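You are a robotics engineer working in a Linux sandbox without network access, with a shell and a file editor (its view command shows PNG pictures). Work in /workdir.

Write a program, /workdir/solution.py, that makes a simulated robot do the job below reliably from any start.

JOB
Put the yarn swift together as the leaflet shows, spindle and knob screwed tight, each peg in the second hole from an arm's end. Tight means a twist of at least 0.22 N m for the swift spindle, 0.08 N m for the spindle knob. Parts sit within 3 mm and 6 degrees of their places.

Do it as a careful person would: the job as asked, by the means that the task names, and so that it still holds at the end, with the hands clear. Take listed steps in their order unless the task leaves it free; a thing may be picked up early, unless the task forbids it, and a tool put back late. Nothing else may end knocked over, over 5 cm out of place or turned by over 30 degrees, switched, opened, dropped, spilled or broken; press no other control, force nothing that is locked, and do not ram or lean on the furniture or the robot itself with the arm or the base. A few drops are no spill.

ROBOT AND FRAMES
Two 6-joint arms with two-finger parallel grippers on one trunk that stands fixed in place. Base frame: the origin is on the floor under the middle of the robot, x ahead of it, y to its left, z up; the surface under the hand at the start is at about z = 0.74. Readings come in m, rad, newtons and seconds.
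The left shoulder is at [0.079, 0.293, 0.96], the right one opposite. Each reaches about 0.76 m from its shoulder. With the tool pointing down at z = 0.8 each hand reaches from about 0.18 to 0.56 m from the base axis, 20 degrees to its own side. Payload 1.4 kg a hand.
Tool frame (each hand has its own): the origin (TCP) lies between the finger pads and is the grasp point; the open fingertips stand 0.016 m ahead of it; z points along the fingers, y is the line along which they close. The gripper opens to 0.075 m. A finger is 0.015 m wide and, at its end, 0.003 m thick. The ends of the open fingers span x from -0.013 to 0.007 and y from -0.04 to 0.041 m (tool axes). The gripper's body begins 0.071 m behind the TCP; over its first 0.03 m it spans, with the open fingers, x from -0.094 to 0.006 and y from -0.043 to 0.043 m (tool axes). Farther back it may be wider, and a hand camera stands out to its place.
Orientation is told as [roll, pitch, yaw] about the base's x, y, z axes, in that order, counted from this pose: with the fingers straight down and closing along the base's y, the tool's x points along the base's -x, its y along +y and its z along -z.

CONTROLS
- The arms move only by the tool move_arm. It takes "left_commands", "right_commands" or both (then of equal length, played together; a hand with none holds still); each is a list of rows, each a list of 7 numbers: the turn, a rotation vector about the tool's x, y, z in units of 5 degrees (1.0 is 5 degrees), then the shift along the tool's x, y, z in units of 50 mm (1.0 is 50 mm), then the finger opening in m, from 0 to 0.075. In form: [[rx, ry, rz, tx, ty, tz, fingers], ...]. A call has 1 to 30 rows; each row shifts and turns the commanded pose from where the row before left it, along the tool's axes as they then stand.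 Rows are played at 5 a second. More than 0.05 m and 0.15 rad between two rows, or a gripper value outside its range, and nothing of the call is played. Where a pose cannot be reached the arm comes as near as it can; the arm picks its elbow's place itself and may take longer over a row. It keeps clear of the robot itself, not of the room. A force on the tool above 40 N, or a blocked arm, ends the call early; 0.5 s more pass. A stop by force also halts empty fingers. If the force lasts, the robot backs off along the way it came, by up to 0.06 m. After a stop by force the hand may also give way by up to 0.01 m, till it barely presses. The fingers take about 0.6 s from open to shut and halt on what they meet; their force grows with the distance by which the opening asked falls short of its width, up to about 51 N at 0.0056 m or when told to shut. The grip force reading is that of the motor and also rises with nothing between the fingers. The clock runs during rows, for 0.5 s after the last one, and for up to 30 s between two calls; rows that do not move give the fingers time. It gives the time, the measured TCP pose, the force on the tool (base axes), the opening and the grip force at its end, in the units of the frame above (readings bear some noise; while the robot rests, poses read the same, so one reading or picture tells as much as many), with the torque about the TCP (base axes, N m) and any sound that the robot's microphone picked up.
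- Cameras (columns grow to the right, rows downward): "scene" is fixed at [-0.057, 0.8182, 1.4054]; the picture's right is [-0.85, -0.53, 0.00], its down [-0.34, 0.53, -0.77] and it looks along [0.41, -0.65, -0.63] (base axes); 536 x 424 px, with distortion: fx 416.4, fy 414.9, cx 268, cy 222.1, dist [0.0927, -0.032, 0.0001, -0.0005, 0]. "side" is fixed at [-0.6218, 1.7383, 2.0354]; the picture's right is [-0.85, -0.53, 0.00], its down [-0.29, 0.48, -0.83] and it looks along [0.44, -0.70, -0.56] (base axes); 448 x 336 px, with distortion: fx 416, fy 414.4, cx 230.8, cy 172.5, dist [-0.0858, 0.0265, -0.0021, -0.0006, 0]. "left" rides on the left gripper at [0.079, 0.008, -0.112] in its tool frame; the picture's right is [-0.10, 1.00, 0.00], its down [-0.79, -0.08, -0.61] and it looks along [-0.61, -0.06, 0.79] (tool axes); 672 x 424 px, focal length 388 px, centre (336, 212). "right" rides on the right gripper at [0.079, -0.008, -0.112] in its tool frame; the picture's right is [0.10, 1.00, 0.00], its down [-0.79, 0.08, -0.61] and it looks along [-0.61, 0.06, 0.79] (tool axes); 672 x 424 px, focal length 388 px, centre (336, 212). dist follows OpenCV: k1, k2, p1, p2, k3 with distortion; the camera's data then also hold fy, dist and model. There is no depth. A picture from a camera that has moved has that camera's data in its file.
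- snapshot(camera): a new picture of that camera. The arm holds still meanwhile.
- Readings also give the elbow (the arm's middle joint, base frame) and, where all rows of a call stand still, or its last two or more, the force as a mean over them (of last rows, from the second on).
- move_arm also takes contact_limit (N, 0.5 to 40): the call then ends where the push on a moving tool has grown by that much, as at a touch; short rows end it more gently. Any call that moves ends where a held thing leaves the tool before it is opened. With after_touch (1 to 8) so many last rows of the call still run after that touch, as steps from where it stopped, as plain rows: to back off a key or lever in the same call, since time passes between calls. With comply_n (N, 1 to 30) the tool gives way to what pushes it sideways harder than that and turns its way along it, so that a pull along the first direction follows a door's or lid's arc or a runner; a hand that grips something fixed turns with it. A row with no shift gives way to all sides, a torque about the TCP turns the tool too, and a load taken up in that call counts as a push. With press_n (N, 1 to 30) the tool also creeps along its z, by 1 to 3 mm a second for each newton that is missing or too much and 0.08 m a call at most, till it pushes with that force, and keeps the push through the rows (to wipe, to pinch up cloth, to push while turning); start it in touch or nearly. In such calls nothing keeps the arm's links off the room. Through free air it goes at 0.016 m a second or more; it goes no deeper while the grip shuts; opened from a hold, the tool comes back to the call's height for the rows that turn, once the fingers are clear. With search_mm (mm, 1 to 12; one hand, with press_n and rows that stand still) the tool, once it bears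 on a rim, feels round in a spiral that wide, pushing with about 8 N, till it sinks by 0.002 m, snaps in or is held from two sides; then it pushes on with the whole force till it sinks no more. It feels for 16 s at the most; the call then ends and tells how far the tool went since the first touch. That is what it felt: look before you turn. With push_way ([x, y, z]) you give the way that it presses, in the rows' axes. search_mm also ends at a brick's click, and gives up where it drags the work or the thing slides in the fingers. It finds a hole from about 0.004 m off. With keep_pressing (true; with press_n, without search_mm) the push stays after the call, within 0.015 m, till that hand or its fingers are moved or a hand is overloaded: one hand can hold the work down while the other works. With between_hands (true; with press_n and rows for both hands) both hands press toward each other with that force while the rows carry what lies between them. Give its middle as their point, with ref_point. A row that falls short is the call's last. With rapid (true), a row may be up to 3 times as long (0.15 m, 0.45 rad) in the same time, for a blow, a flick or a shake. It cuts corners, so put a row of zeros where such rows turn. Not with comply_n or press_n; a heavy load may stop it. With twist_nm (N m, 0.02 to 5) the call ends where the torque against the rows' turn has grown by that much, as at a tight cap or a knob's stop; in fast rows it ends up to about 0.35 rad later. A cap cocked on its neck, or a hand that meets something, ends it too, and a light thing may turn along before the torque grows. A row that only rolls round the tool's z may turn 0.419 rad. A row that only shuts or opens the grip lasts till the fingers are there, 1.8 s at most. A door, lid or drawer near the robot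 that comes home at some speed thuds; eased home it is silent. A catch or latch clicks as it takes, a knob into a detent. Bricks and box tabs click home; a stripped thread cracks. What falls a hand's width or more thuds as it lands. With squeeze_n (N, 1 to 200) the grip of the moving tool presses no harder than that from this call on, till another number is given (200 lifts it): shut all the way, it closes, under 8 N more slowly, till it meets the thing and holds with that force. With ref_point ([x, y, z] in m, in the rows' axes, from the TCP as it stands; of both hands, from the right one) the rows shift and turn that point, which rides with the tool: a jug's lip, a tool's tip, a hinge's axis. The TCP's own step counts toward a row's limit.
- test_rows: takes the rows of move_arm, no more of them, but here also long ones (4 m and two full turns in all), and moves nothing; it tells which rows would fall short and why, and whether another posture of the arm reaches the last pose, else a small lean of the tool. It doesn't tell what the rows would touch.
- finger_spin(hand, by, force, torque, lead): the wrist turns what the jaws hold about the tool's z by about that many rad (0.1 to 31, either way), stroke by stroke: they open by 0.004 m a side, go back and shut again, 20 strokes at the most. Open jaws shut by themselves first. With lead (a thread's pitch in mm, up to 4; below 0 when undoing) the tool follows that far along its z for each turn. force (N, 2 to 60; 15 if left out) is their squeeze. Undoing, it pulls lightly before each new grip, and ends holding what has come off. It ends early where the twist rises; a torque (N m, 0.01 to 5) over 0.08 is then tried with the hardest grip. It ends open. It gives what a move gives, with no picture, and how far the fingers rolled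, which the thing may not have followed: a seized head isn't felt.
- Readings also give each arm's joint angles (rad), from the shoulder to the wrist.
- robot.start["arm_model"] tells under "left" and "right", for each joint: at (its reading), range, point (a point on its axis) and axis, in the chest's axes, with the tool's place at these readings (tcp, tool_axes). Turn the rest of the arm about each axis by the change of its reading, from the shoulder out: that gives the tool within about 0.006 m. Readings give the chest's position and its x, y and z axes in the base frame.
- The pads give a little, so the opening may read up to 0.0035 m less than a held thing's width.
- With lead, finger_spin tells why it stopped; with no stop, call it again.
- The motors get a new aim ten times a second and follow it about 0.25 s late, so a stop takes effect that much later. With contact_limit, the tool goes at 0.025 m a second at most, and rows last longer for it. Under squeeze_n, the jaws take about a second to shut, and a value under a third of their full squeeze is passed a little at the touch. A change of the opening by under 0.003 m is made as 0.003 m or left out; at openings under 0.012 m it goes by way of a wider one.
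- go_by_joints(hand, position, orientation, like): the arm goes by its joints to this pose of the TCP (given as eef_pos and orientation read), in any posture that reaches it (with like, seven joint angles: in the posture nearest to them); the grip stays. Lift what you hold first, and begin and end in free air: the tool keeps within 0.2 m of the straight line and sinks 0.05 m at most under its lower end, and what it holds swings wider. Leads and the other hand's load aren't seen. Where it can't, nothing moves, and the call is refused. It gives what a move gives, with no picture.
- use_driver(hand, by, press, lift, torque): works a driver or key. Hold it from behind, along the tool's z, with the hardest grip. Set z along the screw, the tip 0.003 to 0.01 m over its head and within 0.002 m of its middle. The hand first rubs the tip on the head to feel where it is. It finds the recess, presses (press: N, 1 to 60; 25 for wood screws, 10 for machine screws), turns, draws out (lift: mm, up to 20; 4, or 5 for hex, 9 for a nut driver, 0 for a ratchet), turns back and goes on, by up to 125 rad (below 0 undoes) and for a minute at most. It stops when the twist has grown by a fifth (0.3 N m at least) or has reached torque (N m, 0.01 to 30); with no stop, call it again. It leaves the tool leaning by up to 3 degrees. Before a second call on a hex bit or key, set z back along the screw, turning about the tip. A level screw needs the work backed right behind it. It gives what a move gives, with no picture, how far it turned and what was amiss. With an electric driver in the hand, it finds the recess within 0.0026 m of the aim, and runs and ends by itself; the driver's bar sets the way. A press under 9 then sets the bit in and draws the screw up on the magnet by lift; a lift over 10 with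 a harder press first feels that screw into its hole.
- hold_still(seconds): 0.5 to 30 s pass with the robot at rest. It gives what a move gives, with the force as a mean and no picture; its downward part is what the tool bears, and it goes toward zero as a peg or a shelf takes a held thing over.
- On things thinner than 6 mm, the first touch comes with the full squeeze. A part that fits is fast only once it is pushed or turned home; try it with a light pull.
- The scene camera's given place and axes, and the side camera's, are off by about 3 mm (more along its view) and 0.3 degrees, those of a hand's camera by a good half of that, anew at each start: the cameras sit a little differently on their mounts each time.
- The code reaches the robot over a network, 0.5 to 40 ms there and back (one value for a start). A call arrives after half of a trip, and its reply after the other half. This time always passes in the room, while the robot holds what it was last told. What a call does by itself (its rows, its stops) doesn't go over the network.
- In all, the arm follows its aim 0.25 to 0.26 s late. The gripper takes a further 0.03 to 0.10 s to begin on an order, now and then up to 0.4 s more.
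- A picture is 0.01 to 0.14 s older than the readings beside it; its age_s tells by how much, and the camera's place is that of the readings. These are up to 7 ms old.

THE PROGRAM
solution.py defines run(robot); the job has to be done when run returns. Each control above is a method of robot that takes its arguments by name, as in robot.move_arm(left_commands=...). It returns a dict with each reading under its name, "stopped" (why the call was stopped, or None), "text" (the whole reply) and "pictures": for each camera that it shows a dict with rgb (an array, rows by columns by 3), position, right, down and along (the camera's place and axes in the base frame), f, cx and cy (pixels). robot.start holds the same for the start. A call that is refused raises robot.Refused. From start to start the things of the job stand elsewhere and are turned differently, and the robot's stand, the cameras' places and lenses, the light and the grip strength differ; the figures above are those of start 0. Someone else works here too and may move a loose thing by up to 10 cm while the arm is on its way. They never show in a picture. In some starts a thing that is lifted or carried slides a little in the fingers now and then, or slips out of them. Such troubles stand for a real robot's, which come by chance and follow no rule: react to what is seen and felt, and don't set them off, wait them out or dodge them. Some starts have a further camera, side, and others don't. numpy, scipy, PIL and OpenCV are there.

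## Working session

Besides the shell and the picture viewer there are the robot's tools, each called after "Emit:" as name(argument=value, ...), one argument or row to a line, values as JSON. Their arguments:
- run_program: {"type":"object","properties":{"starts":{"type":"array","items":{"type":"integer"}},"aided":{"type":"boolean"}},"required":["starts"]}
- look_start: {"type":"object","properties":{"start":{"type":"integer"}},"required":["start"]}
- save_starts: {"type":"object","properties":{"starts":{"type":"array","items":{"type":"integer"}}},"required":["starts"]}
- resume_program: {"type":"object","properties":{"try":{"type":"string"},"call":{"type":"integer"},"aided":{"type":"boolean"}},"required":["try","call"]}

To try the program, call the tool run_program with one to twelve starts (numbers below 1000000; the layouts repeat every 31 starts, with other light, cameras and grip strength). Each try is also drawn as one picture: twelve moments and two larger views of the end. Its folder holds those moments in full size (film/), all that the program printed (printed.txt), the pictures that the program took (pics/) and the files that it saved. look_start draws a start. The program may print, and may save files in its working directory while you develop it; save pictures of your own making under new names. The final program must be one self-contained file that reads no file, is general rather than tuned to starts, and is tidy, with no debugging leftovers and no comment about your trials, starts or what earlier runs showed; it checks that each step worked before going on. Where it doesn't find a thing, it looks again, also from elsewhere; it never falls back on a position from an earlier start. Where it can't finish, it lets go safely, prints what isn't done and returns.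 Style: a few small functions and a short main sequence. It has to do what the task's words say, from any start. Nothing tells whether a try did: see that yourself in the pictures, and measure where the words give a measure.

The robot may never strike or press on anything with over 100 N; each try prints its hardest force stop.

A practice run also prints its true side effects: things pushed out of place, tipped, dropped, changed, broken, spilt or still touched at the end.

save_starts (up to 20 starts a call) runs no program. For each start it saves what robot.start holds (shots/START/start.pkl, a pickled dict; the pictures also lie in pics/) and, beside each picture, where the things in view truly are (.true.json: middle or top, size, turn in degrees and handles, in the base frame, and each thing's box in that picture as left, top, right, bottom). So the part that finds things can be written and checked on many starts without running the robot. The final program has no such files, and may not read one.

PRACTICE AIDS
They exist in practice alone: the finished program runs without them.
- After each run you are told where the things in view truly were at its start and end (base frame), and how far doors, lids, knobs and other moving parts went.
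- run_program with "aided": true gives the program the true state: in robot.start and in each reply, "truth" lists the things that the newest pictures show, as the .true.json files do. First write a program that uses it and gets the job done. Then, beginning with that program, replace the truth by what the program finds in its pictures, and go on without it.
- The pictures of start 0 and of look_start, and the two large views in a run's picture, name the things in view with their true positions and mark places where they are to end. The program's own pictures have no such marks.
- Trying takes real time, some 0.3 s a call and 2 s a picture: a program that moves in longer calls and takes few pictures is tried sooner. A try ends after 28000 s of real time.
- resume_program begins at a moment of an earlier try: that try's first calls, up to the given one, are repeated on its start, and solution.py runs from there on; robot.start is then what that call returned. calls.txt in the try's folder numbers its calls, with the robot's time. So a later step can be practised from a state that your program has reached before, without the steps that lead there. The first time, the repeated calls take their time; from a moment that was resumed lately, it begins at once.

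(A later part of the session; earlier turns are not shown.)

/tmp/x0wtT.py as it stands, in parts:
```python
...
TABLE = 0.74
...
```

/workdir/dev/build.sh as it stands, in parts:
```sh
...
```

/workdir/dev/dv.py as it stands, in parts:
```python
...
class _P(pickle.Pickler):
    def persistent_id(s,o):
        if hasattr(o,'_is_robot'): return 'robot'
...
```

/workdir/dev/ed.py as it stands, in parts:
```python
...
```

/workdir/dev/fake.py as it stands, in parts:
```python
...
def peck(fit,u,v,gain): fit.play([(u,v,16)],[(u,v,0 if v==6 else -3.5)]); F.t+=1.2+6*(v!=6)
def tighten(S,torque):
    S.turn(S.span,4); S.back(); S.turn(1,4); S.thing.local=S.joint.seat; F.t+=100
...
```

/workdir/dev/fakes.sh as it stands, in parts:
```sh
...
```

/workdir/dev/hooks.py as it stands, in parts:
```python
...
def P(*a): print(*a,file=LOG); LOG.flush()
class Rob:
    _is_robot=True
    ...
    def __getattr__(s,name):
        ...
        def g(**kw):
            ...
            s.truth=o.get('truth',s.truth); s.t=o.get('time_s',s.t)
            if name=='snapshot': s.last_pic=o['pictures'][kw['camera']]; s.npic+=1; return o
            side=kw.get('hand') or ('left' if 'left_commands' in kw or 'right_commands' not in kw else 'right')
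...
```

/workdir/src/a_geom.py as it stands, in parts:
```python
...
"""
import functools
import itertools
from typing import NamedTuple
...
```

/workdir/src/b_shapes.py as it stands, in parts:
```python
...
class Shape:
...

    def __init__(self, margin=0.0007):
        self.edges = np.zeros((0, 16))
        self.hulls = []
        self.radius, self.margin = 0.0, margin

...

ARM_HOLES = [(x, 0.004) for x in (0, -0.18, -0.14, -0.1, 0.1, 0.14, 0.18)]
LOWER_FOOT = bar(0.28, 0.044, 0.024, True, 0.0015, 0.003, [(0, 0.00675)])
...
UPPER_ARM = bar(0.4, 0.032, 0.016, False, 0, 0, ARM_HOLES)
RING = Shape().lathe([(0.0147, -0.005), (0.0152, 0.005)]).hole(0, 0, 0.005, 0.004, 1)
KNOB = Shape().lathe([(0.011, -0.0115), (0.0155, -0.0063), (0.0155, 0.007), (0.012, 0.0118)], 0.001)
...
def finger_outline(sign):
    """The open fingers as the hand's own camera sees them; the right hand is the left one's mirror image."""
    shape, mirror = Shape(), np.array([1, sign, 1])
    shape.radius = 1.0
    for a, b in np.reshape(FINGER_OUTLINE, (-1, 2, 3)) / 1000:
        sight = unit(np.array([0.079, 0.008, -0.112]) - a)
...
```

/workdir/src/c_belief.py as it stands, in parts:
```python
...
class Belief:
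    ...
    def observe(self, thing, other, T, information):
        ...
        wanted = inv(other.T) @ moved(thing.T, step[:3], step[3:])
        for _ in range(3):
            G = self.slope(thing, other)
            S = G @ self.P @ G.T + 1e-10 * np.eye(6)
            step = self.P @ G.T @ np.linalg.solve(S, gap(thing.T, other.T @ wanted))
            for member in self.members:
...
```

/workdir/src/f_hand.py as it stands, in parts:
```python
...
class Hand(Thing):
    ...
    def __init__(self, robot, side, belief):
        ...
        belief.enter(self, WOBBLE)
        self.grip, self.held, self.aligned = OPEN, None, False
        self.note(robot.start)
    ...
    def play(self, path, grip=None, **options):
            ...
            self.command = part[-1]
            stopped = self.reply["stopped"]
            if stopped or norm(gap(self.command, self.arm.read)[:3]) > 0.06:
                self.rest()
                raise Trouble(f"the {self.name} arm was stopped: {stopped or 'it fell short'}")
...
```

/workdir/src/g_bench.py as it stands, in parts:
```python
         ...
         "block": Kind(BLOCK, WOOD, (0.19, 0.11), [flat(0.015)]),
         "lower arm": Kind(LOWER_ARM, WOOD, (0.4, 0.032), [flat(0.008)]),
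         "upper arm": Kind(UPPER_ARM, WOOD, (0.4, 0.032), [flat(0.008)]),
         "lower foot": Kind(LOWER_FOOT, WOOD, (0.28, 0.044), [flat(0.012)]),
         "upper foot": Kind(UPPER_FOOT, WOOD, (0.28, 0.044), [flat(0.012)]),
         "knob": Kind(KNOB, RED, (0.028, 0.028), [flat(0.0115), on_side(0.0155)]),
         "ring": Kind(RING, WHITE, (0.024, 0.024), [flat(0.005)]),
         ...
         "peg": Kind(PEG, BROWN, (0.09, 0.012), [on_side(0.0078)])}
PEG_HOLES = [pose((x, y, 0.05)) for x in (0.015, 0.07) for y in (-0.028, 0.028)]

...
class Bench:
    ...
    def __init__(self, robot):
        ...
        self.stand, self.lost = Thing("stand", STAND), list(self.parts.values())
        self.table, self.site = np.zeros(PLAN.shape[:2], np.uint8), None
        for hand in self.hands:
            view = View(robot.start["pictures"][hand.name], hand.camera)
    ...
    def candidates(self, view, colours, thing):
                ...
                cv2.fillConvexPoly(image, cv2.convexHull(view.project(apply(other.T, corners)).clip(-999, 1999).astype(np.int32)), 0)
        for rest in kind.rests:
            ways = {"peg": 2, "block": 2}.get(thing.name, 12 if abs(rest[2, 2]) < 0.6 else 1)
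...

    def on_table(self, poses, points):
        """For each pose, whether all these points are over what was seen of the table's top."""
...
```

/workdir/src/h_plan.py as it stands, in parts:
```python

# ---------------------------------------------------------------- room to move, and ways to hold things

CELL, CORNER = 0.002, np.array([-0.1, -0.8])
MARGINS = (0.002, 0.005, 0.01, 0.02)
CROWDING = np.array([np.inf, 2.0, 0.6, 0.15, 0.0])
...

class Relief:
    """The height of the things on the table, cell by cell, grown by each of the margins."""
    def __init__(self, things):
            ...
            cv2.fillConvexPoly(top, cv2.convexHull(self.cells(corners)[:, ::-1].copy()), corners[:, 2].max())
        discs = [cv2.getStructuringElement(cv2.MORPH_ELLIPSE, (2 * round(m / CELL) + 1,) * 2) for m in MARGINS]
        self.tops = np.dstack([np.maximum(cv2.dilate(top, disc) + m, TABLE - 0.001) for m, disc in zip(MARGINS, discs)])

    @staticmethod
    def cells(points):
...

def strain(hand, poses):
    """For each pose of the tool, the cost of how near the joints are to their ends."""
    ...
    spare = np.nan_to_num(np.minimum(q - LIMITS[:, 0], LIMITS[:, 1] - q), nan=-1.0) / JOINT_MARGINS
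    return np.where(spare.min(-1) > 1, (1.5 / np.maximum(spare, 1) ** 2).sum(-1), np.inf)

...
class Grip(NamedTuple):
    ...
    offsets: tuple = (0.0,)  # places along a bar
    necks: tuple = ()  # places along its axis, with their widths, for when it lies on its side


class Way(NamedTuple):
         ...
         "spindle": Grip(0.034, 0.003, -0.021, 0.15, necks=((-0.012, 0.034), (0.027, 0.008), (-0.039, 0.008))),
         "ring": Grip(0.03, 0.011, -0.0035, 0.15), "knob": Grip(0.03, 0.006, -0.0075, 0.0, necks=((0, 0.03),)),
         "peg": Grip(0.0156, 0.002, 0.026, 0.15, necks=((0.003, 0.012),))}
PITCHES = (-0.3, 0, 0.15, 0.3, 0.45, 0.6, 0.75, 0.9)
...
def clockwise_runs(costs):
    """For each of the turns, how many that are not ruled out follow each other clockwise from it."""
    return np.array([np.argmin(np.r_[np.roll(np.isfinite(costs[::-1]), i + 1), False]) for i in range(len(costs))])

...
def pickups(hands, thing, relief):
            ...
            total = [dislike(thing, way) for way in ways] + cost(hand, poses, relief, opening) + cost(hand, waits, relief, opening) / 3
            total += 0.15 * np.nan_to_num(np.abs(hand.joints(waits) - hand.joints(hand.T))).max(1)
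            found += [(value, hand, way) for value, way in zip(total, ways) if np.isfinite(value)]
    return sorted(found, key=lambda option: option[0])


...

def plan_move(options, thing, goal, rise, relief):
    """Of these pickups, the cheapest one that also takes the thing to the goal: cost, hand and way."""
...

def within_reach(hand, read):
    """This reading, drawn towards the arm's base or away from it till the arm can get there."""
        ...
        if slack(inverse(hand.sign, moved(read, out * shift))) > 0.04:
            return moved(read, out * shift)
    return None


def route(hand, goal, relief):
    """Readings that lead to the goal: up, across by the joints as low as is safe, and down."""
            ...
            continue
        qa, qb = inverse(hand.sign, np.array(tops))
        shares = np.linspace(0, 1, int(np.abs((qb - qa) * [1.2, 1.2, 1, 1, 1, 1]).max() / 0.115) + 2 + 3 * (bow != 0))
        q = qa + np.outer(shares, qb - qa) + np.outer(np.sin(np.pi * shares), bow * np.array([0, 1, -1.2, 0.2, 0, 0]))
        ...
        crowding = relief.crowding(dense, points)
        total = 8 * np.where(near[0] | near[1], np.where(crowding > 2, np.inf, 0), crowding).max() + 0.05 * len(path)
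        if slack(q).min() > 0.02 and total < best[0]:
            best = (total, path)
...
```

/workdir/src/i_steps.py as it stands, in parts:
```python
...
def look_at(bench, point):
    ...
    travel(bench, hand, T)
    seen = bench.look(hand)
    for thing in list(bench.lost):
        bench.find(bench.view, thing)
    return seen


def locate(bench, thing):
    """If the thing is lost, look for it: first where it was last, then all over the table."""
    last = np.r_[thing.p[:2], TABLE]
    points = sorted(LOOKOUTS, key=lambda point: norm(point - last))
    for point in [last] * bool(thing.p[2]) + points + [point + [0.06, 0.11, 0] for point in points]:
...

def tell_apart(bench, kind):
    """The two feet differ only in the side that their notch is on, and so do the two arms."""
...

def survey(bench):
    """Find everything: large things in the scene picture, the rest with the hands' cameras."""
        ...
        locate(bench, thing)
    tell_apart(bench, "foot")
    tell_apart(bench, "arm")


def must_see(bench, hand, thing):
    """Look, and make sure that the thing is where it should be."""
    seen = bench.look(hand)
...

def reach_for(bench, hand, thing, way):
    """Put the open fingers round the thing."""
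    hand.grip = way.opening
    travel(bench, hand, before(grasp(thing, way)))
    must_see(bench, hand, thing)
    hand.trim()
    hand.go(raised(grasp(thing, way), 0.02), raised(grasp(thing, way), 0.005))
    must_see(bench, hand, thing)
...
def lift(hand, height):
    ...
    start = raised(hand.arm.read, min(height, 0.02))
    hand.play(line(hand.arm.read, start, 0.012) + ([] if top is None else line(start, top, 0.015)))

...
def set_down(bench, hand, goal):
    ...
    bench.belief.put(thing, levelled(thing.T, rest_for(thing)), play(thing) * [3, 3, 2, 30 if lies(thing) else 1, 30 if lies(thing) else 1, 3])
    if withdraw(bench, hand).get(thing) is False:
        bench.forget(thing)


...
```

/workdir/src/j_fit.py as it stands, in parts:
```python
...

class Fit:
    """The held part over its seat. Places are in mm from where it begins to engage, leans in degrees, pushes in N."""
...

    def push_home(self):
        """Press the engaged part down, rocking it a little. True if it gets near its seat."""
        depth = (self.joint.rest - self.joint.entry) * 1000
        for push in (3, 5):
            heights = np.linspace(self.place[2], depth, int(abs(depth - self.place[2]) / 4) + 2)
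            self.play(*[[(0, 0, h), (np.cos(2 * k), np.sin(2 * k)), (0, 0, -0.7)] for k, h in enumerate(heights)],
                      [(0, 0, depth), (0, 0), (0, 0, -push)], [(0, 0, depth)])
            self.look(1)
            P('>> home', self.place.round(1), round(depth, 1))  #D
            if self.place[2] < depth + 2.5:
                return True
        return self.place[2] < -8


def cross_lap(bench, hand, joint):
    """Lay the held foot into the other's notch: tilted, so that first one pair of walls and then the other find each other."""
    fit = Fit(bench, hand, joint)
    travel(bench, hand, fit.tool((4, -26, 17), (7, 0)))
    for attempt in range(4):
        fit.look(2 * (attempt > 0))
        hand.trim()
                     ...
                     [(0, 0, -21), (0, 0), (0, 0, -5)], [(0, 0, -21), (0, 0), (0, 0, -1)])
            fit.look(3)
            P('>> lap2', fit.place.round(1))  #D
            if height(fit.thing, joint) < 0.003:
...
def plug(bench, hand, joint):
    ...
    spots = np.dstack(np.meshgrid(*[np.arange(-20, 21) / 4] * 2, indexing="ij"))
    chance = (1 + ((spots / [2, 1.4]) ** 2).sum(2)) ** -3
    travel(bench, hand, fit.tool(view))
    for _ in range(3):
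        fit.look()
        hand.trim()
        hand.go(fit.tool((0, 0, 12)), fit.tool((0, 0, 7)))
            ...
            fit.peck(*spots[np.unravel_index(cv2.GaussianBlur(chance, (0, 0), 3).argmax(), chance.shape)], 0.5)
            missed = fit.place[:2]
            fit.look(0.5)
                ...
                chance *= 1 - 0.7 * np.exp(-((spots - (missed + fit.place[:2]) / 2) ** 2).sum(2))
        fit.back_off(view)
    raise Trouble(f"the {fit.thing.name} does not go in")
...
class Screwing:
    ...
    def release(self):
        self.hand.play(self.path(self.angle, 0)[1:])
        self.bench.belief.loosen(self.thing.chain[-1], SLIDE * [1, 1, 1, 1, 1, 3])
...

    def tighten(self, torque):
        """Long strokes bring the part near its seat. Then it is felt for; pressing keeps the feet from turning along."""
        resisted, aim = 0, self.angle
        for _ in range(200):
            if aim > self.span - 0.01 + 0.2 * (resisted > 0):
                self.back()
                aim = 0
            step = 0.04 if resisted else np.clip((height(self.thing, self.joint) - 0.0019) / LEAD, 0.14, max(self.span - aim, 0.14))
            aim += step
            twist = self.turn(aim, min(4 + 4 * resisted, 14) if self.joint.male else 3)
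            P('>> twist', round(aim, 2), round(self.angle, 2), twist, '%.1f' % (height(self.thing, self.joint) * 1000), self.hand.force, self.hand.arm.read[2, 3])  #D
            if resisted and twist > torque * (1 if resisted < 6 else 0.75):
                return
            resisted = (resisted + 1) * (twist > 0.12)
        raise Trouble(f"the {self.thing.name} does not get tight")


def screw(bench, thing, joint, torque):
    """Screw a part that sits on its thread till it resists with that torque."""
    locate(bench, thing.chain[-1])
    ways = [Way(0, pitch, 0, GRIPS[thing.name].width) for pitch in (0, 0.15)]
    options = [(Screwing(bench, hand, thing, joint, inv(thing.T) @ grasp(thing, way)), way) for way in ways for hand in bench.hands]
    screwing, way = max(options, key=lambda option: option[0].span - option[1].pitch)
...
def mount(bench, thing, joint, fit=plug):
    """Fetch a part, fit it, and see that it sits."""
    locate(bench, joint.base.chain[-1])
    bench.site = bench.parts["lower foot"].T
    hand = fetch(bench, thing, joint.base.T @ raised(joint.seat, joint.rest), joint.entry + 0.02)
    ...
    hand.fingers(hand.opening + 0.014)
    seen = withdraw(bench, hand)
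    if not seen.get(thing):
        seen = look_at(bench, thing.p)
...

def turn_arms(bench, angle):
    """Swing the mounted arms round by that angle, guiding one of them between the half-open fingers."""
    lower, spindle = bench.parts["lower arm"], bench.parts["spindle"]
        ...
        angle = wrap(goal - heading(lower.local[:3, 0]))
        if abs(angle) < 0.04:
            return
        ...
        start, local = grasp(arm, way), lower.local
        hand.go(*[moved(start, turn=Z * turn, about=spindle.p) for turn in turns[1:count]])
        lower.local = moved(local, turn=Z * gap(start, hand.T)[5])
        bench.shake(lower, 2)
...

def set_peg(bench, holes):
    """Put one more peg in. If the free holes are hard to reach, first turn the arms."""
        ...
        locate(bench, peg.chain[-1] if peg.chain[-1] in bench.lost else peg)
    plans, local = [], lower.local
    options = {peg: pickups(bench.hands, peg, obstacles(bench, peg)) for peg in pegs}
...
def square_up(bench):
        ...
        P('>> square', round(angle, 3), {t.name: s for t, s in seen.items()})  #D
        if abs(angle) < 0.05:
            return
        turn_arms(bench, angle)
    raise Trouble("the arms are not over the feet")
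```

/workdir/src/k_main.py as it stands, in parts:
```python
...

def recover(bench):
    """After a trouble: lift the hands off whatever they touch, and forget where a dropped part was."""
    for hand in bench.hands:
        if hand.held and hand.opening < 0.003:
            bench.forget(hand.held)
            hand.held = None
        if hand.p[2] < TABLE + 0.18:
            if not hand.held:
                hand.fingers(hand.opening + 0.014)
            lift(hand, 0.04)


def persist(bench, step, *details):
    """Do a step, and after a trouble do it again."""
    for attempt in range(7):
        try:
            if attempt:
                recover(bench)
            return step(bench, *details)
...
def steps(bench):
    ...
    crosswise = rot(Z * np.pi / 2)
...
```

```bash
cd /workdir; python3 dev/st.py 023 | cut -c1-900; grep -h 'out of reach' runs/023_start{0,14,10}/log.txt | cut -c1-330 | sed -n '1,4p;21,24p'
```

```text
# 0  survey@48/L9|R s1@85/L19|X s2@107/L26| <L30 lower foot is not where it was>f...H s3@163/L39| s4@278/L52|f....H s5@326/L64|f..H s6@368/L74|f....HH s7@406/L87|R <L87 knob can't be brought to its place>R <L87 ">R <L87 ">R <L87 ">R <L87 ">R <L87 ">R <L87 ">
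# 1  survey@38/L7|R s1@79/L17|X <L23 lower foot is not where it was>X <L27 ">X <L31 ">X s2@195/L36|Rf..........f..........f.......... <L83 spindle does not go in>f....... <L93 lower foot is not where it was> <L96 "> <L98 "> <L101 "> <L104 "> <L107 ">
# 2  survey@36/L5|R <L5 knob can't be cleared away>R <L5 ">R <L5 ">R <L5 ">R <L5 ">R <L5 ">R <L5 ">
# 4  survey@35/L5| s1@52/L10|X <L16 lower foot is not where it was>X <L20 ">X <L24 ">X <L28 ">X <L32 ">X s2@227/L37|f....H s3@266/L49| s4@380/L61|f.........HH s5@442/L79|f..........f...H s6@511/L103|f........ <L118 lower arm is not where it was>f..........f..........H s7@661/L147|f......H s8@711/L161| s9@823/L172|f....H s10@871/L184|f.H <L193 peg does not sit as it should>f..........f..........f....H <L231 ">f..........f....H s11@1077/L256|
# 6  survey@43/L8|R s1@81/L18|X <L24 lower foot is not where it was>X s2@144/L29|Rf......H s3@243/L48| s4@354/L61|f....H s5@389/L73|f..H s6@422/L83|f..........f..........f.......... <L125 upper arm does not go in>f.H s7@551/L131|f.H s8@582/L140| s9@693/L152|f......HH s10@742/L167|f..H s11@770/L177|f.HH.H s12@802/L189|f...H s13@832/L200| s14@846/L201|
# 7  survey@37/L6| s1@54/L11|X s2@76/L18|R <L21 spindle can't be brought to its pl> <L21 is no place to set the spindle dow> <L21 "> <L21 "> <L21 "> <L21 "> <L21 "> <L21 "> <L21 "> <L21 "> <L21 "> <L21 "> <L21 "> <L21 ">
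# 9  survey@87/L12| s1@105/L17|XX s2@136/L27|R <L33 spindle is not where it was> <L36 ">f.H s3@227/L46| s4@338/L58|f..........f..H s5@402/L81|f..........f..........f.......... <L123 lower arm does not go in>f..........f..........f.......... <L162 ">f..........f..........f.......... <L201 ">f....H s6@715/L210|f.HH s7@751/L220|R <L220 knob can't be brought to its place>R <L220 ">R <L220 ">R <L220 ">R <L220 ">R <L220 ">R <L220 ">
# 10  survey@42/L6| s1@59/L11|X s2@81/L18|f..H <L28 lower foot is not where it was> <L30 "> <L32 ">. <L36 ">f..HH...HH..HH..HH.f.HH.HH s3@298/L68| s4@416/L80| <L82 fingers have not closed on the rin> <L83 ring is not where it was>f..H s5@464/L94|f..........f..........f.......... <L136 lower arm does not go in>f..........f..........f.......... <L175 ">f..........f..........f.......... <L214 ">f..........f..........f.......... <L253 ">f..........f..........f.......... <L292 ">f..........f..........f.......... <L331 ">f..H s6@1057/L338|f...HH s7@1100/L350|f.H s8@1140/L359| s9@1258/L370|f..H s10@1298/L380|f.H s11@1323/L389| <L391 fingers have not closed on the peg> <L392 peg is not where it was> <L392 left arm was stopped: it fell shor> <L415 peg is nowhere to be seen> <L426 peg is not where it was> <L428 ">R <L431 peg can't be brought to its place>
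# 12  survey@108/L13|RR <L19 knob is not where it was>R s1@180/L30|X s2@207/L37|R <L38 spindle is not where it was>R <L42 spindle can't be brought to its pl> <L42 is no place to set the spindle dow> <L42 "> <L42 "> <L42 "> <L42 "> <L42 "> <L42 "> <L42 "> <L42 "> <L42 "> <L42 "> <L42 ">
# 14  survey@39/L5|R s1@82/L15|X s2@103/L22|Rf..H s3@171/L33| s4@298/L45|f..........f..........f.......... <L87 ring does not go in>f..........f...H s5@458/L108|f..HH s6@488/L119| <L121 left arm was stopped: it fell shor> <L122 "> <L124 "> <L126 "> <L127 "> <L129 "> <L131 ">
# 15  survey@34/L6|R s1@71/L16|X <L22 lower foot is not where it was>X s2@125/L27|f.H s3@150/L36| s4@266/L49|f..H s5@297/L59|f..HH s6@329/L70|f..HH s7@368/L81|f..H s8@400/L91| s9@505/L102|f.........H s10@552/L119|f..........H s11@605/L137|f...H s12@632/L148|f.......H s13@677/L163|TTTTT s14@739/L181|
# 17  survey@32/L6| <L7 lower foot is not where it was> <L23 "> <L39 "> <L55 "> <L71 "> <L87 "> <L103 ">
   #250 374.8s l 1r  [0.2263, -0.1813, 0.7768] F [-1.3, 0.3, 0.8] M [0.06, 0.0, -0.02] g 0.0517 0 left hand out of reach, approached as far as the arm can: row 1 (row 1: the arm would meet the robot's body; short by 0.008 m and 0.017 rad)
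   #251 375.5s l 1r  [0.2263, -0.1812, 0.7767] F [0.6, -0.2, 0.0] M [-0.01, 0.0, -0.02] g 0.0517 0 left hand out of reach, approached as far as the arm can: row 1 (row 1: the arm would meet the robot's body; short by 0.008 m and 0.017 rad)
   #353 494.6s l 3r  [0.1982, -0.148, 0.8358] F [0.2, 0.1, 0.2] M [0.02, 0.02, 0.03] g 0.0455 0 left hand out of reach, approached as far as the arm can: row 1 (row 1: the arm would meet the robot's body; short by 0.019 m and 0.0 rad)
   #355 496.1s l 3r  [0.1964, -0.1518, 0.8425] F [0.3, -0.6, -0.5] M [-0.03, 0.03, 0.02] g 0.0455 0 left hand out of reach, approached as far as the arm can: row 3 (row 3: the arm would meet the robot's body; short by 0.015 m and 0.0 rad)
   #988 1347.9s l 1r  [0.4951, -0.1952, 0.8537] F [-1.1, 0.6, -0.2] M [-0.01, 0.01, -0.01] g 0.0141 0 left hand out of reach, approached as far as the arm can: row 1 (row 1: the arm is stretched; short by 0.019 m and 0.035 rad)
   #989 1348.7s l 4r  [0.4944, -0.1935, 0.853] F [-0.8, -0.6, -0.1] M [0.01, -0.04, -0.05] g 0.0141 0 left hand out of reach, approached as far as the arm can: row 1 (row 1: the arm is stretched; short by 0.007 m and 0.0 rad)
```

```bash
cd /workdir; PYTHONPATH=dev python3 - <<'E'
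from ed import *
# shapes
sub('a','import functools\n','import contextlib\nimport copy\nimport functools\n')
sub('b','RING = Shape().lathe([(0.0147, -0.005), (0.0152, 0.005)])','''ANY_FOOT, ANY_ARM = without_notch(UPPER_FOOT), without_notch(UPPER_ARM)
RING = Shape().lathe([(0.01485, -0.005), (0.01535, 0.005)])''')
sub('b','''ARM_HOLES = [''','''def without_notch(shape):
    """What a bar and its twin have in common."""
    common = copy.copy(shape)
    common.edges = shape.edges[np.abs(shape.edges[:, 0]) > 0.03]
    return common


ARM_HOLES = [''')
sub('b','''    shape, mirror = Shape(), np.array([1, sign, 1])
    shape.radius = 1.0
''','''    shape, mirror = Shape(radius=1.0), np.array([1, sign, 1])
''')
sub('b','''    def __init__(self, margin=0.0007):''','''    def __init__(self, margin=0.0007, radius=0.0):''')
sub('b','self.radius, self.margin = 0.0, margin','self.radius, self.margin = radius, margin')
# hand
sub('f','''            stopped = self.reply["stopped"]
            if stopped or norm(gap(self.command, self.arm.read)[:3]) > 0.06:
''','''            stopped = self.reply["stopped"]
            if stopped or "out of reach" in self.reply["text"] or norm(gap(self.command, self.arm.read)[:3]) > 0.06:
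''')
sub('f','self.grip, self.held, self.aligned = OPEN, None, False','self.grip, self.held, self.aligned, self.mishaps = OPEN, None, False, []')
# bench
sub('g','Kind(LOWER_ARM,','Kind(ANY_ARM,'); sub('g','Kind(UPPER_ARM,','Kind(ANY_ARM,'); sub('g','Kind(LOWER_FOOT,','Kind(ANY_FOOT,'); sub('g','Kind(UPPER_FOOT,','Kind(ANY_FOOT,')
sub('g','[flat(0.0115), on_side(0.0155)]','[flat(0.0115)]')
sub('g','''        self.table, self.site = np.zeros(PLAN.shape[:2], np.uint8), None
''','''        self.table, self.site, self.missed = np.zeros(PLAN.shape[:2], np.uint8), None, None
''')
between('g','        for rest in kind.rests:','    def on_table','''        if thing.name == "peg" and not lies(thing):
            yield thing.T, pose(Z * thing.p[2])
        for rest in kind.rests:
            turns = TURNS_TO_TRY.get(thing.name, [0] if rest[2, 2] > 0.6 else np.arange(12) * np.pi / 6)
            for place, turn in itertools.product(patches(view.from_above(image, rest[2, 3]), kind.patch), turns):
                yield place @ pose(R=rot(Z * turn)) @ rest, rest

    def find(self, view, thing):
        """Search the whole picture for a lost thing. The pegs tell which way round their block is."""
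        colours, last, best = view.colours(), thing.local, (0.7, None)
        self.table |= view.from_above(colours[..., BLUE], TABLE) > 0.9
        riders = [other for other in [*self.parts.values(), *self.pegs] if thing in other.chain[1:]]
        for thing.local, rest in self.candidates(view, colours, thing):
            spread = np.array([0.007, 0.007, 0.001] + ([0.15] * 3 if lies(thing) else [0.005, 0.005, 0.04]))
            level = np.diag([0, 0, 1, 1, 1, 0])
            doubt = level @ self.belief.doubt(Thing("place", local=thing.T), view.camera) @ level + np.diag(spread ** 2)
            found = view.fit(thing, self.around(thing) + riders, doubt)
            if found and found.count > 20 and found.quality > 0.7 and eigh(found.information[:2, :2])[0][0] > 0.005 ** -2:
                score = found.quality
                if riders and thing.name == "block":
                    pegs = [apply(found.T @ peg.local, Z * z) for peg in riders for z in (-0.02, 0, 0.02)]
                    score += sample(colours[..., BROWN], view.project(np.array(pegs))).mean()
                elif riders:
                    score += abs(found.T[:3, 0] @ last[:3, 0]) / 2
                best = max(best, (score, found, rest, spread), key=lambda entry: entry[0])
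        thing.local = last
        if best[1]:
            _, found, rest, spread = best
            self.belief.put(thing, levelled(found.T, rest), spread * [10, 10, 0.3, 1, 1, 5])
            self.belief.observe(thing, view.camera, found.T, found.information)
            self.lost.remove(thing)

    def search(self):
        """Search the last picture for whatever is lost."""
        for thing in list(self.lost):
            self.find(self.view, thing)

''')
sub('g','PEG_HOLES = [','TURNS_TO_TRY = {"peg": (0, np.pi), "block": (0, np.pi), "lower foot": (0, np.pi / 2)}\nPEG_HOLES = [')
# plan
between('h','MARGINS = (','class Relief','''MARGINS = (-0.004, 0.002, 0.005, 0.01, 0.02)
LAST_RESORT = 20.0
CROWDING = np.array([np.inf, LAST_RESORT, 2.0, 0.6, 0.15, 0.0])
JOINT_MARGINS = np.array([0.1, 0.1, 0.25, 0.06, 0.1, 0.12])


''')
between('h','        discs = [','    @staticmethod','''        discs = [cv2.getStructuringElement(cv2.MORPH_ELLIPSE, (2 * round(max(m, 0) / CELL) + 1,) * 2) for m in MARGINS]
        self.tops = np.dstack([np.maximum(cv2.dilate(top, disc) + m, TABLE - 0.001 + min(m, 0)) for m, disc in zip(MARGINS, discs)])

''')
sub('h','''    return np.where(spare.min(-1) > 1, (1.5 / np.maximum(spare, 1) ** 2).sum(-1), np.inf)''','''    least = spare.min(-1)
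    return (1.5 / np.maximum(spare, 1) ** 2).sum(-1) + np.where(least > 1, 0, np.where(least > 0.4, LAST_RESORT, np.inf))''')
sub('h','"knob": Grip(0.03, 0.006, -0.0075, 0.0, necks=((0, 0.03),)),','"knob": Grip(0.03, 0.006, -0.0075, 0.0),')
sub('h','necks=((0.003, 0.012),))}','necks=((0.003, 0.012),), aim=-1.3)}')
sub('h','''for when it lies on its side
''','''for when it lies on its side
    aim: float = 0.0  # mm by which the hand's camera, looking along the part, takes its hole to be too near
''')
sub('h','np.roll(np.isfinite(costs[::-1]), i + 1)','np.roll(costs[::-1] < LAST_RESORT, i + 1)')
sub('h','''hand.joints(hand.T))).max(1)
''','''hand.joints(hand.T))).max(1)
            for T in hand.mishaps:
                total += 3 * (np.linalg.norm((poses - T)[:, :3] * [1, 1, 1, 25], axis=(1, 2)) < 0.7)
''')
between('h','def plan_move','def within_reach','''def near_stand(hand, T, opening):
    """The robot keeps its hands off its stand by their readings, wherever they truly are."""
    return 0 if T[0, 3] > 0.36 else 10 * min(STAND_RELIEF.crowding(hand.reading(T)[None], hand_skin(opening))[0], 1)


def plan_move(options, thing, goal, rise, relief):
    """Of these pickups, the cheapest one that also takes the thing to the goal: cost, hand and way."""
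    best, known = (np.inf, None, None), {}
    if relief.crowding(moved(thing.T, 0.04 * Z + overhang(thing))[None], thing.shape.skin) >= LAST_RESORT:
        return best
    for value, hand, way in options:
        if value >= best[0]:
            break
        key = (hand, way[1:4]) if not is_bar(thing) and not lies(thing) else (hand, way[:4])
        if key not in known:
            known[key] = delivery(hand, thing, inv(thing.T) @ grasp(thing, way._replace(lean=0)), goal, rise, relief).min()
        if value + known[key] < best[0]:
            total = value + known[key] + near_stand(hand, grasp(thing, way), way.opening)
            best = min(best, (total, hand, way), key=lambda plan: plan[0])
    return best


''')
sub('h','''def strain(''','''STAND_RELIEF = Relief([Thing("stand", STAND)])


def strain(''')
sub('h','''        total = 8 * np.where(near[0] | near[1], np.where(crowding > 2, np.inf, 0), crowding).max() + 0.05 * len(path)
''','''        total = 8 * np.where(crowding >= LAST_RESORT, np.inf, np.where(near[0] | near[1], 0, crowding)).max() + 0.05 * len(path)
''')
# steps
sub('i','''    seen = bench.look(hand)
    for thing in list(bench.lost):
        bench.find(bench.view, thing)
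    return seen
''','''    seen = bench.look(hand)
    bench.search()
    return seen
''')
sub('i','''    last = np.r_[thing.p[:2], TABLE]
''','''    thing = thing.chain[-1]
    last = np.r_[thing.p[:2], TABLE]
''')
between('i','def tell_apart','def survey','''def tell_apart(bench, kind, *shapes):
    """The two feet differ only in the side that their notch is on, and so do the two arms."""
    lower, upper = bench.parts["lower " + kind], bench.parts["upper " + kind]
    margin = 0
    for thing, sign in ((lower, 1), (upper, -1)) * 2:
        if abs(margin) < 12:
            look_at(bench, thing.p + 0.03 * RANDOM.normal(size=3) * [1, 1, 0] * (margin != 0))
            doubt = 2 * bench.belief.doubt(thing, bench.view.camera) + LEEWAY
            fits = [bench.view.fit(Thing(kind, shape, thing.T), bench.around(thing), doubt) for shape in shapes]
            margin += sign * sum(k * found.count * (found.met - 0.5) for k, found in zip((1, -1), fits) if all(fits))
            P('>> twins', kind, round(margin), [f and (round(f.met, 2), f.count) for f in fits])  #D
    for thing, name, shape in zip((lower, upper) if margin > 0 else (upper, lower), ("lower ", "upper "), shapes):
        thing.name, thing.shape = name + kind, shape
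        bench.parts[thing.name] = thing


''')
sub('i','''        bench.look(hand)
        for thing in list(bench.lost):
            bench.find(bench.view, thing)
''','''        bench.look(hand)
        bench.search()
''')
sub('i','''    tell_apart(bench, "foot")
    tell_apart(bench, "arm")
''','''    tell_apart(bench, "foot", LOWER_FOOT, UPPER_FOOT)
    tell_apart(bench, "arm", LOWER_ARM, UPPER_ARM)
''')
between('i','def must_see','# ------------','''def vouched(seen, thing):
    """Whether anything was seen of the thing and of all that stands with it."""
    return any(seen[other] for other in seen if other.chain[-1] is thing.chain[-1])


def must_see(bench, hand, thing):
    """Look, and make sure that the thing is where it should be."""
    seen = bench.look(hand)
    if seen.get(thing) is False and (thing.name == "peg" or not vouched(seen, thing)):
        bench.missed = thing if thing.name == "peg" else thing.chain[-1]
        raise Trouble(f"the {thing.name} is not where it was")


def verify(bench, thing):
    """Have a good look at a thing that was missed. What is gone from there is lost, till it is found again."""
    seen = look_at(bench, thing.p)
    near = [other for other in seen if seen[other] is False and norm(other.p - thing.p) < 0.1]
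    for gone in {other.chain[-1] for other in near if not vouched(seen, other)}:
        bench.forget(gone)
    if thing in near and thing.carrier and vouched(seen, thing):
        bench.forget(thing)
    bench.search()


''')
between('i','    hand.trim()\n    hand.go(raised(grasp(thing, way), 0.02)','    must_see(bench, hand, thing)\n    hand.settle','''    hand.settle(raised(grasp(thing, way), 0.028), 0.003)
    hand.trim()
    hand.go(raised(grasp(thing, way), 0.005), stride=0.012)
''')
sub('i','''    reach_for(bench, hand, thing, way)
    close_on(bench, hand, thing, way.width)
    lift(hand, 0.035)
''','''    hand.mishaps.append(grasp(thing, way))
    reach_for(bench, hand, thing, way)
    close_on(bench, hand, thing, way.width)
    lift(hand, 0.035)
    hand.mishaps.pop()
''')
sub('i','''    if withdraw(bench, hand).get(thing) is False:
        bench.forget(thing)
''','''    if withdraw(bench, hand).get(thing) is False:
        verify(bench, thing)
''')
# fit
between('j','    def push_home','def cross_lap','''    def push_home(self):
        """Press the part down in growing steps, rocking it a little, for as long as it sinks. True if it is well in."""
        depth = (self.joint.rest - self.joint.entry) * 1000
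        for step in (4, 8, 16, 16):
            u, v, top = self.place
            end = max(top - step, depth)
            heights = np.linspace(top, end, int(abs(top - end) / 4) + 2)
            self.play(*[[(u, v, h), (np.cos(2 * k), np.sin(2 * k)), (0, 0, -0.7)] for k, h in enumerate(heights)],
                      [(u, v, end), (0, 0), (0, 0, -3)], [(u, v, end)])
            self.bench.shake(self.joint.base, 1)
            self.bench.look(self.hand)
            P('>> home', self.place.round(1), round(depth, 1))  #D
            if self.place[2] < min(depth + 2.5, depth / 2):
                return True
            if self.place[2] > top - 1.2:
                break
        return self.place[2] < -6


''')
sub('j','''            fit.look(3)
''','''            bench.shake(joint.base, 5)
            if fit.place[2] < -15:
                bench.belief.pin(fit.thing, joint.base, fit.seat, [0.0007, 0.0007, 1, 1, 1, 0.01])
            bench.look(hand)
''')
sub('j','chance = (1 + ((spots / [2, 1.4]) ** 2).sum(2)) ** -3','chance = (1 + (((spots - [GRIPS[fit.thing.name].aim, 0]) / [2, 1.4]) ** 2).sum(2)) ** -3')
between('j','            missed = fit.place[:2]','        fit.back_off(view)','''            tried = fit.place[:2]
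            fit.look(0.5)
            P('>>   then', fit.place.round(1))  #D
            chance *= 1 - 0.85 * np.exp(-((spots - (tried + fit.place[:2]) / 2) ** 2).sum(2) ** 2)
            if fit.place[2] < -0.7 and norm(fit.place[:2]) < 6 and fit.push_home():
                return
''')
sub('j','self.hand.play(self.path(self.angle, 0)[1:])','self.hand.play(self.path(self.angle + 0.02, 0)[1:])')
between('j','    def tighten','def screw','''    def tighten(self, torque):
        """Long strokes bring the part near its seat. Then it is felt for; pressing keeps the feet from turning along.

        Late in a stroke the fingers may bind, so the twist counts only soon after a fresh grip.
        """
        resisted, aim, tight = 0, self.angle, False
        for _ in range(200):
            if tight or aim > self.span - 0.01 + 0.2 * (resisted > 0):
                self.back()
                resisted, aim = min(resisted, 3), 0
            step = 0.04 if resisted else np.clip((height(self.thing, self.joint) - 0.0013) / LEAD, 0.14, max(self.span - aim, 0.14))
            aim += step
            twist = self.turn(aim, min(4 + 4 * resisted, 14) if self.joint.male else 3)
            P('>> twist', round(aim, 2), round(self.angle, 2), twist, '%.1f' % (height(self.thing, self.joint) * 1000), self.hand.force, self.hand.arm.read[2, 3])  #D
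            tight = resisted and twist > torque * (1 if resisted < 8 else 0.75)
            if tight and aim < 0.6:
                return
            resisted = resisted + 1 if twist > 0.12 else max(min(resisted, 3) - 1, 0)
        raise Trouble(f"the {self.thing.name} does not get tight")


''')
sub('j','    locate(bench, thing.chain[-1])\n','    locate(bench, thing)\n')
sub('j','    locate(bench, joint.base.chain[-1])\n','    locate(bench, joint.base)\n')
between('j','    seen = withdraw(bench, hand)\n    if not seen.get(thing):','# ------------','''    bench.shake(joint.base, 2)
    if not withdraw(bench, hand).get(thing) or not sits(thing, joint):
        verify(bench, thing)
    NOTE(bench, 'left', thing, joint.base.T @ joint.seat)  #D
    if not sits(thing, joint):
        raise Trouble(f"the {thing.name} does not sit as it should")


''')
sub('j','''class Fit:''','''def sits(thing, joint):
    x, y, z = (inv(joint.seat) @ thing.local)[:3, 3]
    return thing.carrier is joint.base and np.hypot(x, y) < 0.01 and z < joint.rest + (0.006 if thing.name == "peg" else 0.003)


class Fit:''')
sub('j','def turn_arms(bench, angle):','def turn_arms(bench, angle, within):')
sub('j','if abs(angle) < 0.04:','if abs(angle) < within:')
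sub('j','''        hand.go(*[moved(start, turn=Z * turn, about=spindle.p) for turn in turns[1:count]])
''','''        arc = [moved(start, turn=Z * turn, about=spindle.p) for turn in turns[1:count]]
        hand.go(*arc)
        hand.settle(arc[-1], 0.002)
''')
between('j','def set_peg','    plans, local = ','''def set_peg(bench, holes, number):
    """Put the next peg in. If the free holes are hard to reach, first turn the arms."""
    lower = bench.parts["lower arm"]
    free = [hole for hole in holes if not any(sits(peg, hole) for peg in bench.pegs)]
    if len(holes) - len(free) >= number:
        return
    pegs = [hand.held for hand in bench.hands if hand.held]
    pegs = pegs or [peg for peg in bench.pegs if not any(sits(peg, hole) for hole in holes)]
    for thing in [lower, *pegs]:
        locate(bench, thing)
''')
sub('j','turn_arms(bench, angle)\n    mount','turn_arms(bench, angle, 0.12)\n    mount')
sub('j','''        if abs(angle) < 0.05:
            return
        turn_arms(bench, angle)''','''        if abs(angle) < 0.07:
            return
        turn_arms(bench, angle, 0.05)''')
# main
between('k','def recover','def persist','''def recover(bench):
    """After a trouble: lift the hands off whatever they touch, and look for what was missed or dropped."""
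    for hand in bench.hands:
        if hand.held and hand.opening < 0.003:
            bench.forget(hand.held)
            hand.held = None
        if hand.p[2] < TABLE + 0.18:
            hand.lag = np.zeros(6)
            with contextlib.suppress(Trouble):
                if not hand.held:
                    hand.fingers(hand.opening + 0.014)
                lift(hand, 0.04)
    missed, bench.missed = bench.missed, None
    if missed:
        verify(bench, missed)


''')
sub('k','pose(Z * 0.037), 0.02, -0.045, male=True, rest=0.008)','pose(Z * 0.0375), 0.0195, -0.045, male=True, rest=0.0075)')
sub('k','pose(Z * 0.0442), 0.0123, -0.0115, rest=0.0085)','pose(Z * 0.0452), 0.0113, -0.0115, rest=0.0072)')
sub('k','screw, knob, on_top, 0.2)','screw, knob, on_top, 0.22)')
sub('k','set_peg, holes) for','set_peg, holes, number) for')
sub('/workdir/dev/hooks.py',"            if name=='snapshot': s.last_pic","            if s.t>TMAX: raise RuntimeError('dev abort')\n            if name=='snapshot': s.last_pic")
sub('/workdir/dev/hooks.py',"class Rob:","TMAX=1050 if 'fake' not in os.getcwd() else 1e9\nclass Rob:")
E
dev/build.sh; PAT='TROUB\|UNRE' dev/fakes.sh 0 1 2 3
```

```text
the left hand finds no clear way; trying again
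the left hand finds no clear way; trying again
Not done: putting the lower arm on, putting the upper arm on, putting the knob on, tightening the knob, setting peg 1, setting peg 2, setting peg 3, setting peg 4, squaring the arms up
0 robot 263 s, cpu 19 s
TROUBLE mount the left hand finds no clear way
TROUBLE mount the left hand finds no clear way
TROUBLE mount the left hand finds no clear way
TROUBLE mount the left hand finds no clear way
TROUBLE mount the left hand finds no clear way
TROUBLE mount the left hand finds no clear way
TROUBLE mount the left hand finds no clear way
The yarn swift is together.
1 robot 619 s, cpu 40 s
The yarn swift is together.
2 robot 598 s, cpu 27 s
UNREACHABLE [ 0.75   nan   nan   nan  0.73 -1.09]
UNREACHABLE [ 0.76   nan   nan   nan  0.73 -1.08]
The yarn swift is together.
3 robot 581 s, cpu 19 s
```

```bash
cd /workdir; grep -v '^   #' /tmp/fake_start0/log.txt | cut -c1-150 | sed -n 1,40p; grep -B6 -A3 UNRE /tmp/fake_start2/log.txt | cut -c1-150 | head -30
```

```text
== checkpoint survey call 0 t 0
>> site 2.8 1249 [0.41 0.2 ] 0
PLAN relay ring 0.8 ('left', array([6.02, 0.15, 0.  , 0.03, 0.  ]), array([0.48, 0.37]))
PLAN lower foot 0.5 left [3.14 0.3  0.   0.04 0.  ]
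== checkpoint step1 call 21 t 29
PLAN upper foot 1.6 left [0.   0.3  0.05 0.04 0.  ]
>> lap1 [  0. -10. -12.]
>> lap2 [  0.   0. -21.]
>> upper foot left off [0. 0. 0.] tilt [0. 0.] yaw 0.0 
== checkpoint step2 call 34 t 57
PLAN spindle 2.8 left [4.71 0.15 0.   0.03 0.  ]
>> feel [0. 6. 0.]
>>   then [-0.   0.  -3.5]
>> home [-0.   0.  -7.5] -12.0
>> home [ -0.   0. -12.] -12.0
>> spindle left off [ 0.  -0.   7.5] tilt [0. 0.]  
== checkpoint step3 call 48 t 84
>> screw left 0 3.665191429188092
>> spindle turned off [ 0.  -0.   6.8] tilt [0. 0.]  
>> spindle tight off [0. 0. 0.] tilt [0. 0.]  
== checkpoint step4 call 59 t 201
PLAN ring 1.0 left [0.52 0.15 0.   0.03 0.  ]
>> feel [0.  5.9 0. ]
>>   then [ 0.  -0.1 -3.5]
>> home [ 0.  -0.1 -7.5] -38.3
>> home [  0.   -0.1 -15.5] -38.3
>> home [  0.   -0.1 -31.5] -38.3
>> home [  0.   -0.1 -38.3] -38.3
>> ring left off [0. 0. 0.] tilt [0. 0.]  
== checkpoint step5 call 75 t 232
PLAN lower arm 2.6 left [0.   0.   0.1  0.03 0.  ]
TROUBLE mount the left hand finds no clear way
== checkpoint trouble_81 call 81 t 240
TROUBLE mount the left hand finds no clear way
== checkpoint trouble_82 call 82 t 241
TROUBLE mount the left hand finds no clear way
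== checkpoint trouble_83 call 83 t 243
TROUBLE mount the left hand finds no clear way
== checkpoint trouble_84 call 84 t 244
TROUBLE mount the left hand finds no clear way
   #53 207.7s r 24r  [0.6256, -0.1921, 0.7975] F [0, 0, 0] M [0, 0, 0] g 0.0500 0 
   #54 208.6s r 2r  [0.6425, -0.1823, 0.7849] F [0, 0, 0] M [0, 0, 0] g 0.0500 0 
   #55 209.5s r 2r  [0.6426, -0.1823, 0.7619] F [0, 0, 0] M [0, 0, 0] g 0.0500 0 
   #56 210.2s r 1r  [0.6425, -0.1823, 0.757] F [0, 0, 0] M [0, 0, 0] g 0.0500 0 
   #57 210.9s r 1r  [0.6425, -0.1823, 0.757] F [0, 0, 0] M [0, 0, 0] g 0.0300 0 
   #58 212.0s r 3r  [0.6425, -0.1823, 0.792] F [0, 0, 0] M [0, 0, 0] g 0.0300 0 
UNREACHABLE [ 0.75   nan   nan   nan  0.73 -1.09]
   #59 216.7s r 21r  [0.4283, 0.1777, 0.8675] F [0, 0, 0] M [0, 0, 0] g 0.0300 0 
UNREACHABLE [ 0.76   nan   nan   nan  0.73 -1.08]
   #60 217.8s r 3r  [0.4057, 0.1672, 0.8585] F [0, 0, 0] M [0, 0, 0] g 0.0300 0 
   #61 218.7s r 2r  [0.4002, 0.1646, 0.8515] F [0, 0, 0] M [0, 0, 0] g 0.0300 0 
>> feel [-0.  6. -0.]
```

```bash
cd /workdir; grep -v '^   #' /tmp/fake_start2/log.txt | grep 'PLAN\|site' | cut -c1-150; dev/x.sh <<'E'
class R: _is_robot=True
import re
src=open('/tmp/fake_start0/cp_trouble_81.pkl','rb').read()
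B,n,_=loads(src,R())
h=B.hands[0]; t=h.held
print(t.p, np.degrees(heading(t.T[:3,0])), h.p, h.joints(h.T), B.site[:3,3])
for u in B.things: print(u.name,u.p.round(3),round(np.degrees(heading(u.T[:3,0]))))
pts=np.vstack([h.shape.skin,apply(t.local,t.shape.skin)])
rel=obstacles(B,t)
for dz in (0,.02,.04,.06,.08,.1,.12,.15): 
    T=within_reach(h,raised(h.arm.read,dz)); print(dz,T[:3,3].round(3),rel.crowding(T[None],pts),slack(inverse(1,T)))
E
```

```text
>> site 0.6 0 [0.4  0.17] 2
PLAN relay knob 0.8 ('left', array([4.45, 0.  , 0.  , 0.03, 0.  ]), array([0.31, 0.55]))
PLAN upper foot 1.3 left [0.   0.3  0.05 0.04 0.  ]
PLAN spindle 2.9 left [ 3.14  0.7  -0.01  0.03  0.  ]
PLAN ring 3.0 right [0.52 0.9  0.   0.03 0.  ]
PLAN lower arm 1.6 left [3.14 0.   0.04 0.03 0.  ]
PLAN upper arm 5.0 left [ 0.    0.3  -0.04  0.03 -0.18]
PLAN knob 0.6 left [0.52 0.   0.   0.03 0.  ]
PLAN peg 0.9 right [1.31 0.3  0.   0.02 0.  ]
PLAN peg 1.0 right [6.02 0.45 0.   0.02 0.  ]
PLAN peg 1.3 left [5.5  0.45 0.   0.02 0.  ]
PLAN peg 1.2 left [5.24 0.6  0.   0.02 0.  ]
[0.22 0.36 0.78] 88.00000000000006 [0.23 0.46 0.79] [-0.87  0.25  2.36  0.53  1.57  0.66] [0.4  0.2  0.75]
leaflet [0.64 0.13 0.74] 0
block [ 0.4  -0.06  0.76] -92
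lower arm [0.22 0.36 0.78] 88
upper arm [ 0.24 -0.13  0.75] -103
lower foot [0.41 0.2  0.75] -180
upper foot [0.41 0.2  0.75] -90
knob [0.52 0.01 0.75] -37
ring [0.41 0.2  0.8 ] -180
spindle [0.41 0.2  0.79] -180
peg [ 0.38 -0.07  0.81] -92
peg [ 0.43 -0.07  0.81] -92
peg [ 0.37 -0.13  0.81] -92
peg [ 0.43 -0.13  0.81] -92
0 [0.23 0.46 0.79] [0.] 0.6959457405249134
0.02 [0.23 0.46 0.81] [0.] 0.7253234308049779
0.04 [0.23 0.46 0.83] [0.] 0.7610068547754696
0.06 [0.23 0.46 0.85] [0.] 0.7400201242183981
0.08 [0.23 0.46 0.87] [0.] 0.6535532083048408
0.1 [0.23 0.46 0.89] [0.] 0.5686860784920782
0.12 [0.23 0.46 0.91] [0.] 0.48540375569379846
0.15 [0.23 0.46 0.94] [0.] 0.3631211078473482
```

```bash
cd /workdir; PYTHONPATH=dev python3 - <<'E'
from ed import *
between('h','def route(',None,'''def crossing(hand, tops, bow):
    """Readings that lead from one pose to the other by the joints, which bow out by that much on the way."""
    qa, qb = inverse(hand.sign, np.array(tops))
    shares = np.linspace(0, 1, int(((np.abs(qb - qa) + 1.3 * np.abs(bow)) * [1.2, 1.2, 1, 1, 1, 1]).max() / 0.115) + 2)
    q = qa + np.outer(shares, qb - qa) + np.outer(np.sin(np.pi * shares), bow)
    return [forward(hand.sign, joints)[0] for joints in q] if slack(q).min() > 0.02 else []


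def route(hand, goal, relief):
    """Readings that lead to the goal, or as near as the arm gets: up, across as low as is safe, and down."""
    points = hand.shape.skin
    if hand.held:
        points = np.vstack([points, apply(hand.held.local, hand.held.shape.skin)])
    ends = (hand.arm.read, within_reach(hand, hand.reading(goal)))
    errors = (inv(hand.arm.read) @ hand.T, inv(hand.reading(goal)) @ goal)
    lowest = [apply(T, points)[:, 2].min() for T in (hand.T, goal)]
    best, bows = (np.inf, None), np.outer((0, -0.3, 0.3), (0, 1, -1.2, 0.2, 0, 0))
    for _ in range(12):
        for height, bow in itertools.product((0.765, 0.79, 0.82, 0.85, 0.88, 0.91, 0.94), bows):
            tops = [within_reach(hand, raised(T, max(height - low, 0))) for T, low in zip(ends, lowest)]
            if across := crossing(hand, tops, bow):
                path = line(ends[0], tops[0], 0.03)[:-1] + across + line(tops[1], ends[1], 0.025)
                dense = np.array([between(A, B, k) @ between(*errors, i / len(across))
                                  for i, (A, B) in enumerate(zip(across, across[1:])) for k in (0.33, 0.67, 1)])
                on_way = np.minimum(*[np.linalg.norm(dense[:, :3, 3] - T[:3, 3], axis=1) for T in (hand.T, goal)]) > 0.03
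                crowding = relief.crowding(dense, points)
                if crowding.max() < LAST_RESORT:
                    best = min(best, (8 * (crowding * on_way).max() + 0.05 * len(path), path), key=lambda option: option[0])
        if best[1]:
            return best[1]
        bows = bows * [0, 1, 1, 1, 0, 0] * 0.8 + RANDOM.normal(0, [0.2, 0.1, 0.1, 0.1, 0, 0.6], bows.shape)
    raise Trouble(f"the {hand.name} hand finds no clear way")
''')
sub('h','''            return moved(read, out * shift)
    return None
''','''            return moved(read, out * shift)
    return read
''')
sub('i','''line(hand.arm.read, start, 0.012) + ([] if top is None else line(start, top, 0.015)))''','''line(hand.arm.read, start, 0.012) + line(start, top, 0.015))''')
sub('h','''    qa, qb = inverse(hand.sign, np.array(tops))
''','''    qa, qb = np.nan_to_num(inverse(hand.sign, np.array(tops)))
''')
sub('j','''    travel(bench, hand, fit.tool(view))
    for _ in range(3):
        fit.look()
''','''    for _ in range(3):
        travel(bench, hand, fit.tool(view))
        fit.look()
''')
sub('j','''        fit.back_off(view)
''','''        fit.back_off((0, 0, 16))
''')
E
dev/build.sh; PAT='TROUB\|UNRE' dev/fakes.sh 0 2 4 5 6 7 8 9 10 11 12 13 14 15
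```

```text
The yarn swift is together.
0 robot 578 s, cpu 23 s
The yarn swift is together.
2 robot 593 s, cpu 25 s
The yarn swift is together.
4 robot 618 s, cpu 27 s
The yarn swift is together.
5 robot 555 s, cpu 17 s
The yarn swift is together.
6 robot 610 s, cpu 34 s
The yarn swift is together.
7 robot 593 s, cpu 30 s
The yarn swift is together.
8 robot 588 s, cpu 38 s
The yarn swift is together.
9 robot 573 s, cpu 32 s
The yarn swift is together.
10 robot 611 s, cpu 22 s
The yarn swift is together.
11 robot 598 s, cpu 31 s
The yarn swift is together.
12 robot 602 s, cpu 36 s
The yarn swift is together.
13 robot 604 s, cpu 27 s
The yarn swift is together.
14 robot 640 s, cpu 42 s
The yarn swift is together.
15 robot 554 s, cpu 20 s
```

```bash
cd /workdir; ls shots | wc -l; cat dev/t_det.py | head -40
```

```text
51
exec(open('/workdir/dev/lay.py').read())
class R0:
    def __init__(r,s): r.start=pickle.load(open('shots/%d/start.pkl'%s,'rb'))
    def snapshot(r,camera): return r.start
def err(t,tr):
    c=[u for u in tr if u.name.split()[-1]==t.name.split()[-1]]
    if not c: return None,'?'
    u=min(c,key=lambda u:norm(u.p-t.p)); ax=2 if abs(u.T[2,2])<.6 else 0
    y=np.degrees(wrap(heading(t.T[:3,ax])-heading(u.T[:3,ax]),2*np.pi if ax==2 else np.pi)) if ax==2 or u.shape.radius>.1 else 0
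    return u,(norm(u.p-t.p)*1000,y)
for s in map(int,sys.argv[1:]):
    B=Bench(R0(s)); tr=truth_things(layout(s%31)); v=View(B.robot.start['pictures']['scene'],B.scene); t0=time.time(); how={}
    for t in list(B.parts.values())[:6]:
        if B.find(v,t): how[t]='s'
    for h in B.hands:
        seen=B.look(h)
        for t in seen: how[t]+={True:'+',False:'!',None:'.'}[seen[t]]
        for t in B.parts.values():
            if t not in B.things and B.find(B.view,t): how[t]=h.name[0]
    out=[]
    for t in B.parts.values():
        nm=t.name.replace('lower ','L').replace('upper ','U')[:3]
        if t not in how: out.append(nm+' -'); continue
        u,e=err(t,tr)
        if t.name=='leaflet':
            c=[x for x in layout(s) if x['name']=='leaflet']
            if c: u=t; e=(norm(apply(t.T,X*.0965)[:2]-c[0]['centre'][:2])*1000,np.degrees(heading(t.T[:3,0]))-90-c[0]['yaw'])
        out.append('%s %s %s'%(nm,how[t],'?' if not u else '%.0f/%.0f%s%s'%(*e,'!!' if e[0]>15 or abs(e[1])>8 else '','~' if u.name!=t.name else '')))
    print(s,' | '.join(out),'%.0fs'%(time.time()-t0))
```

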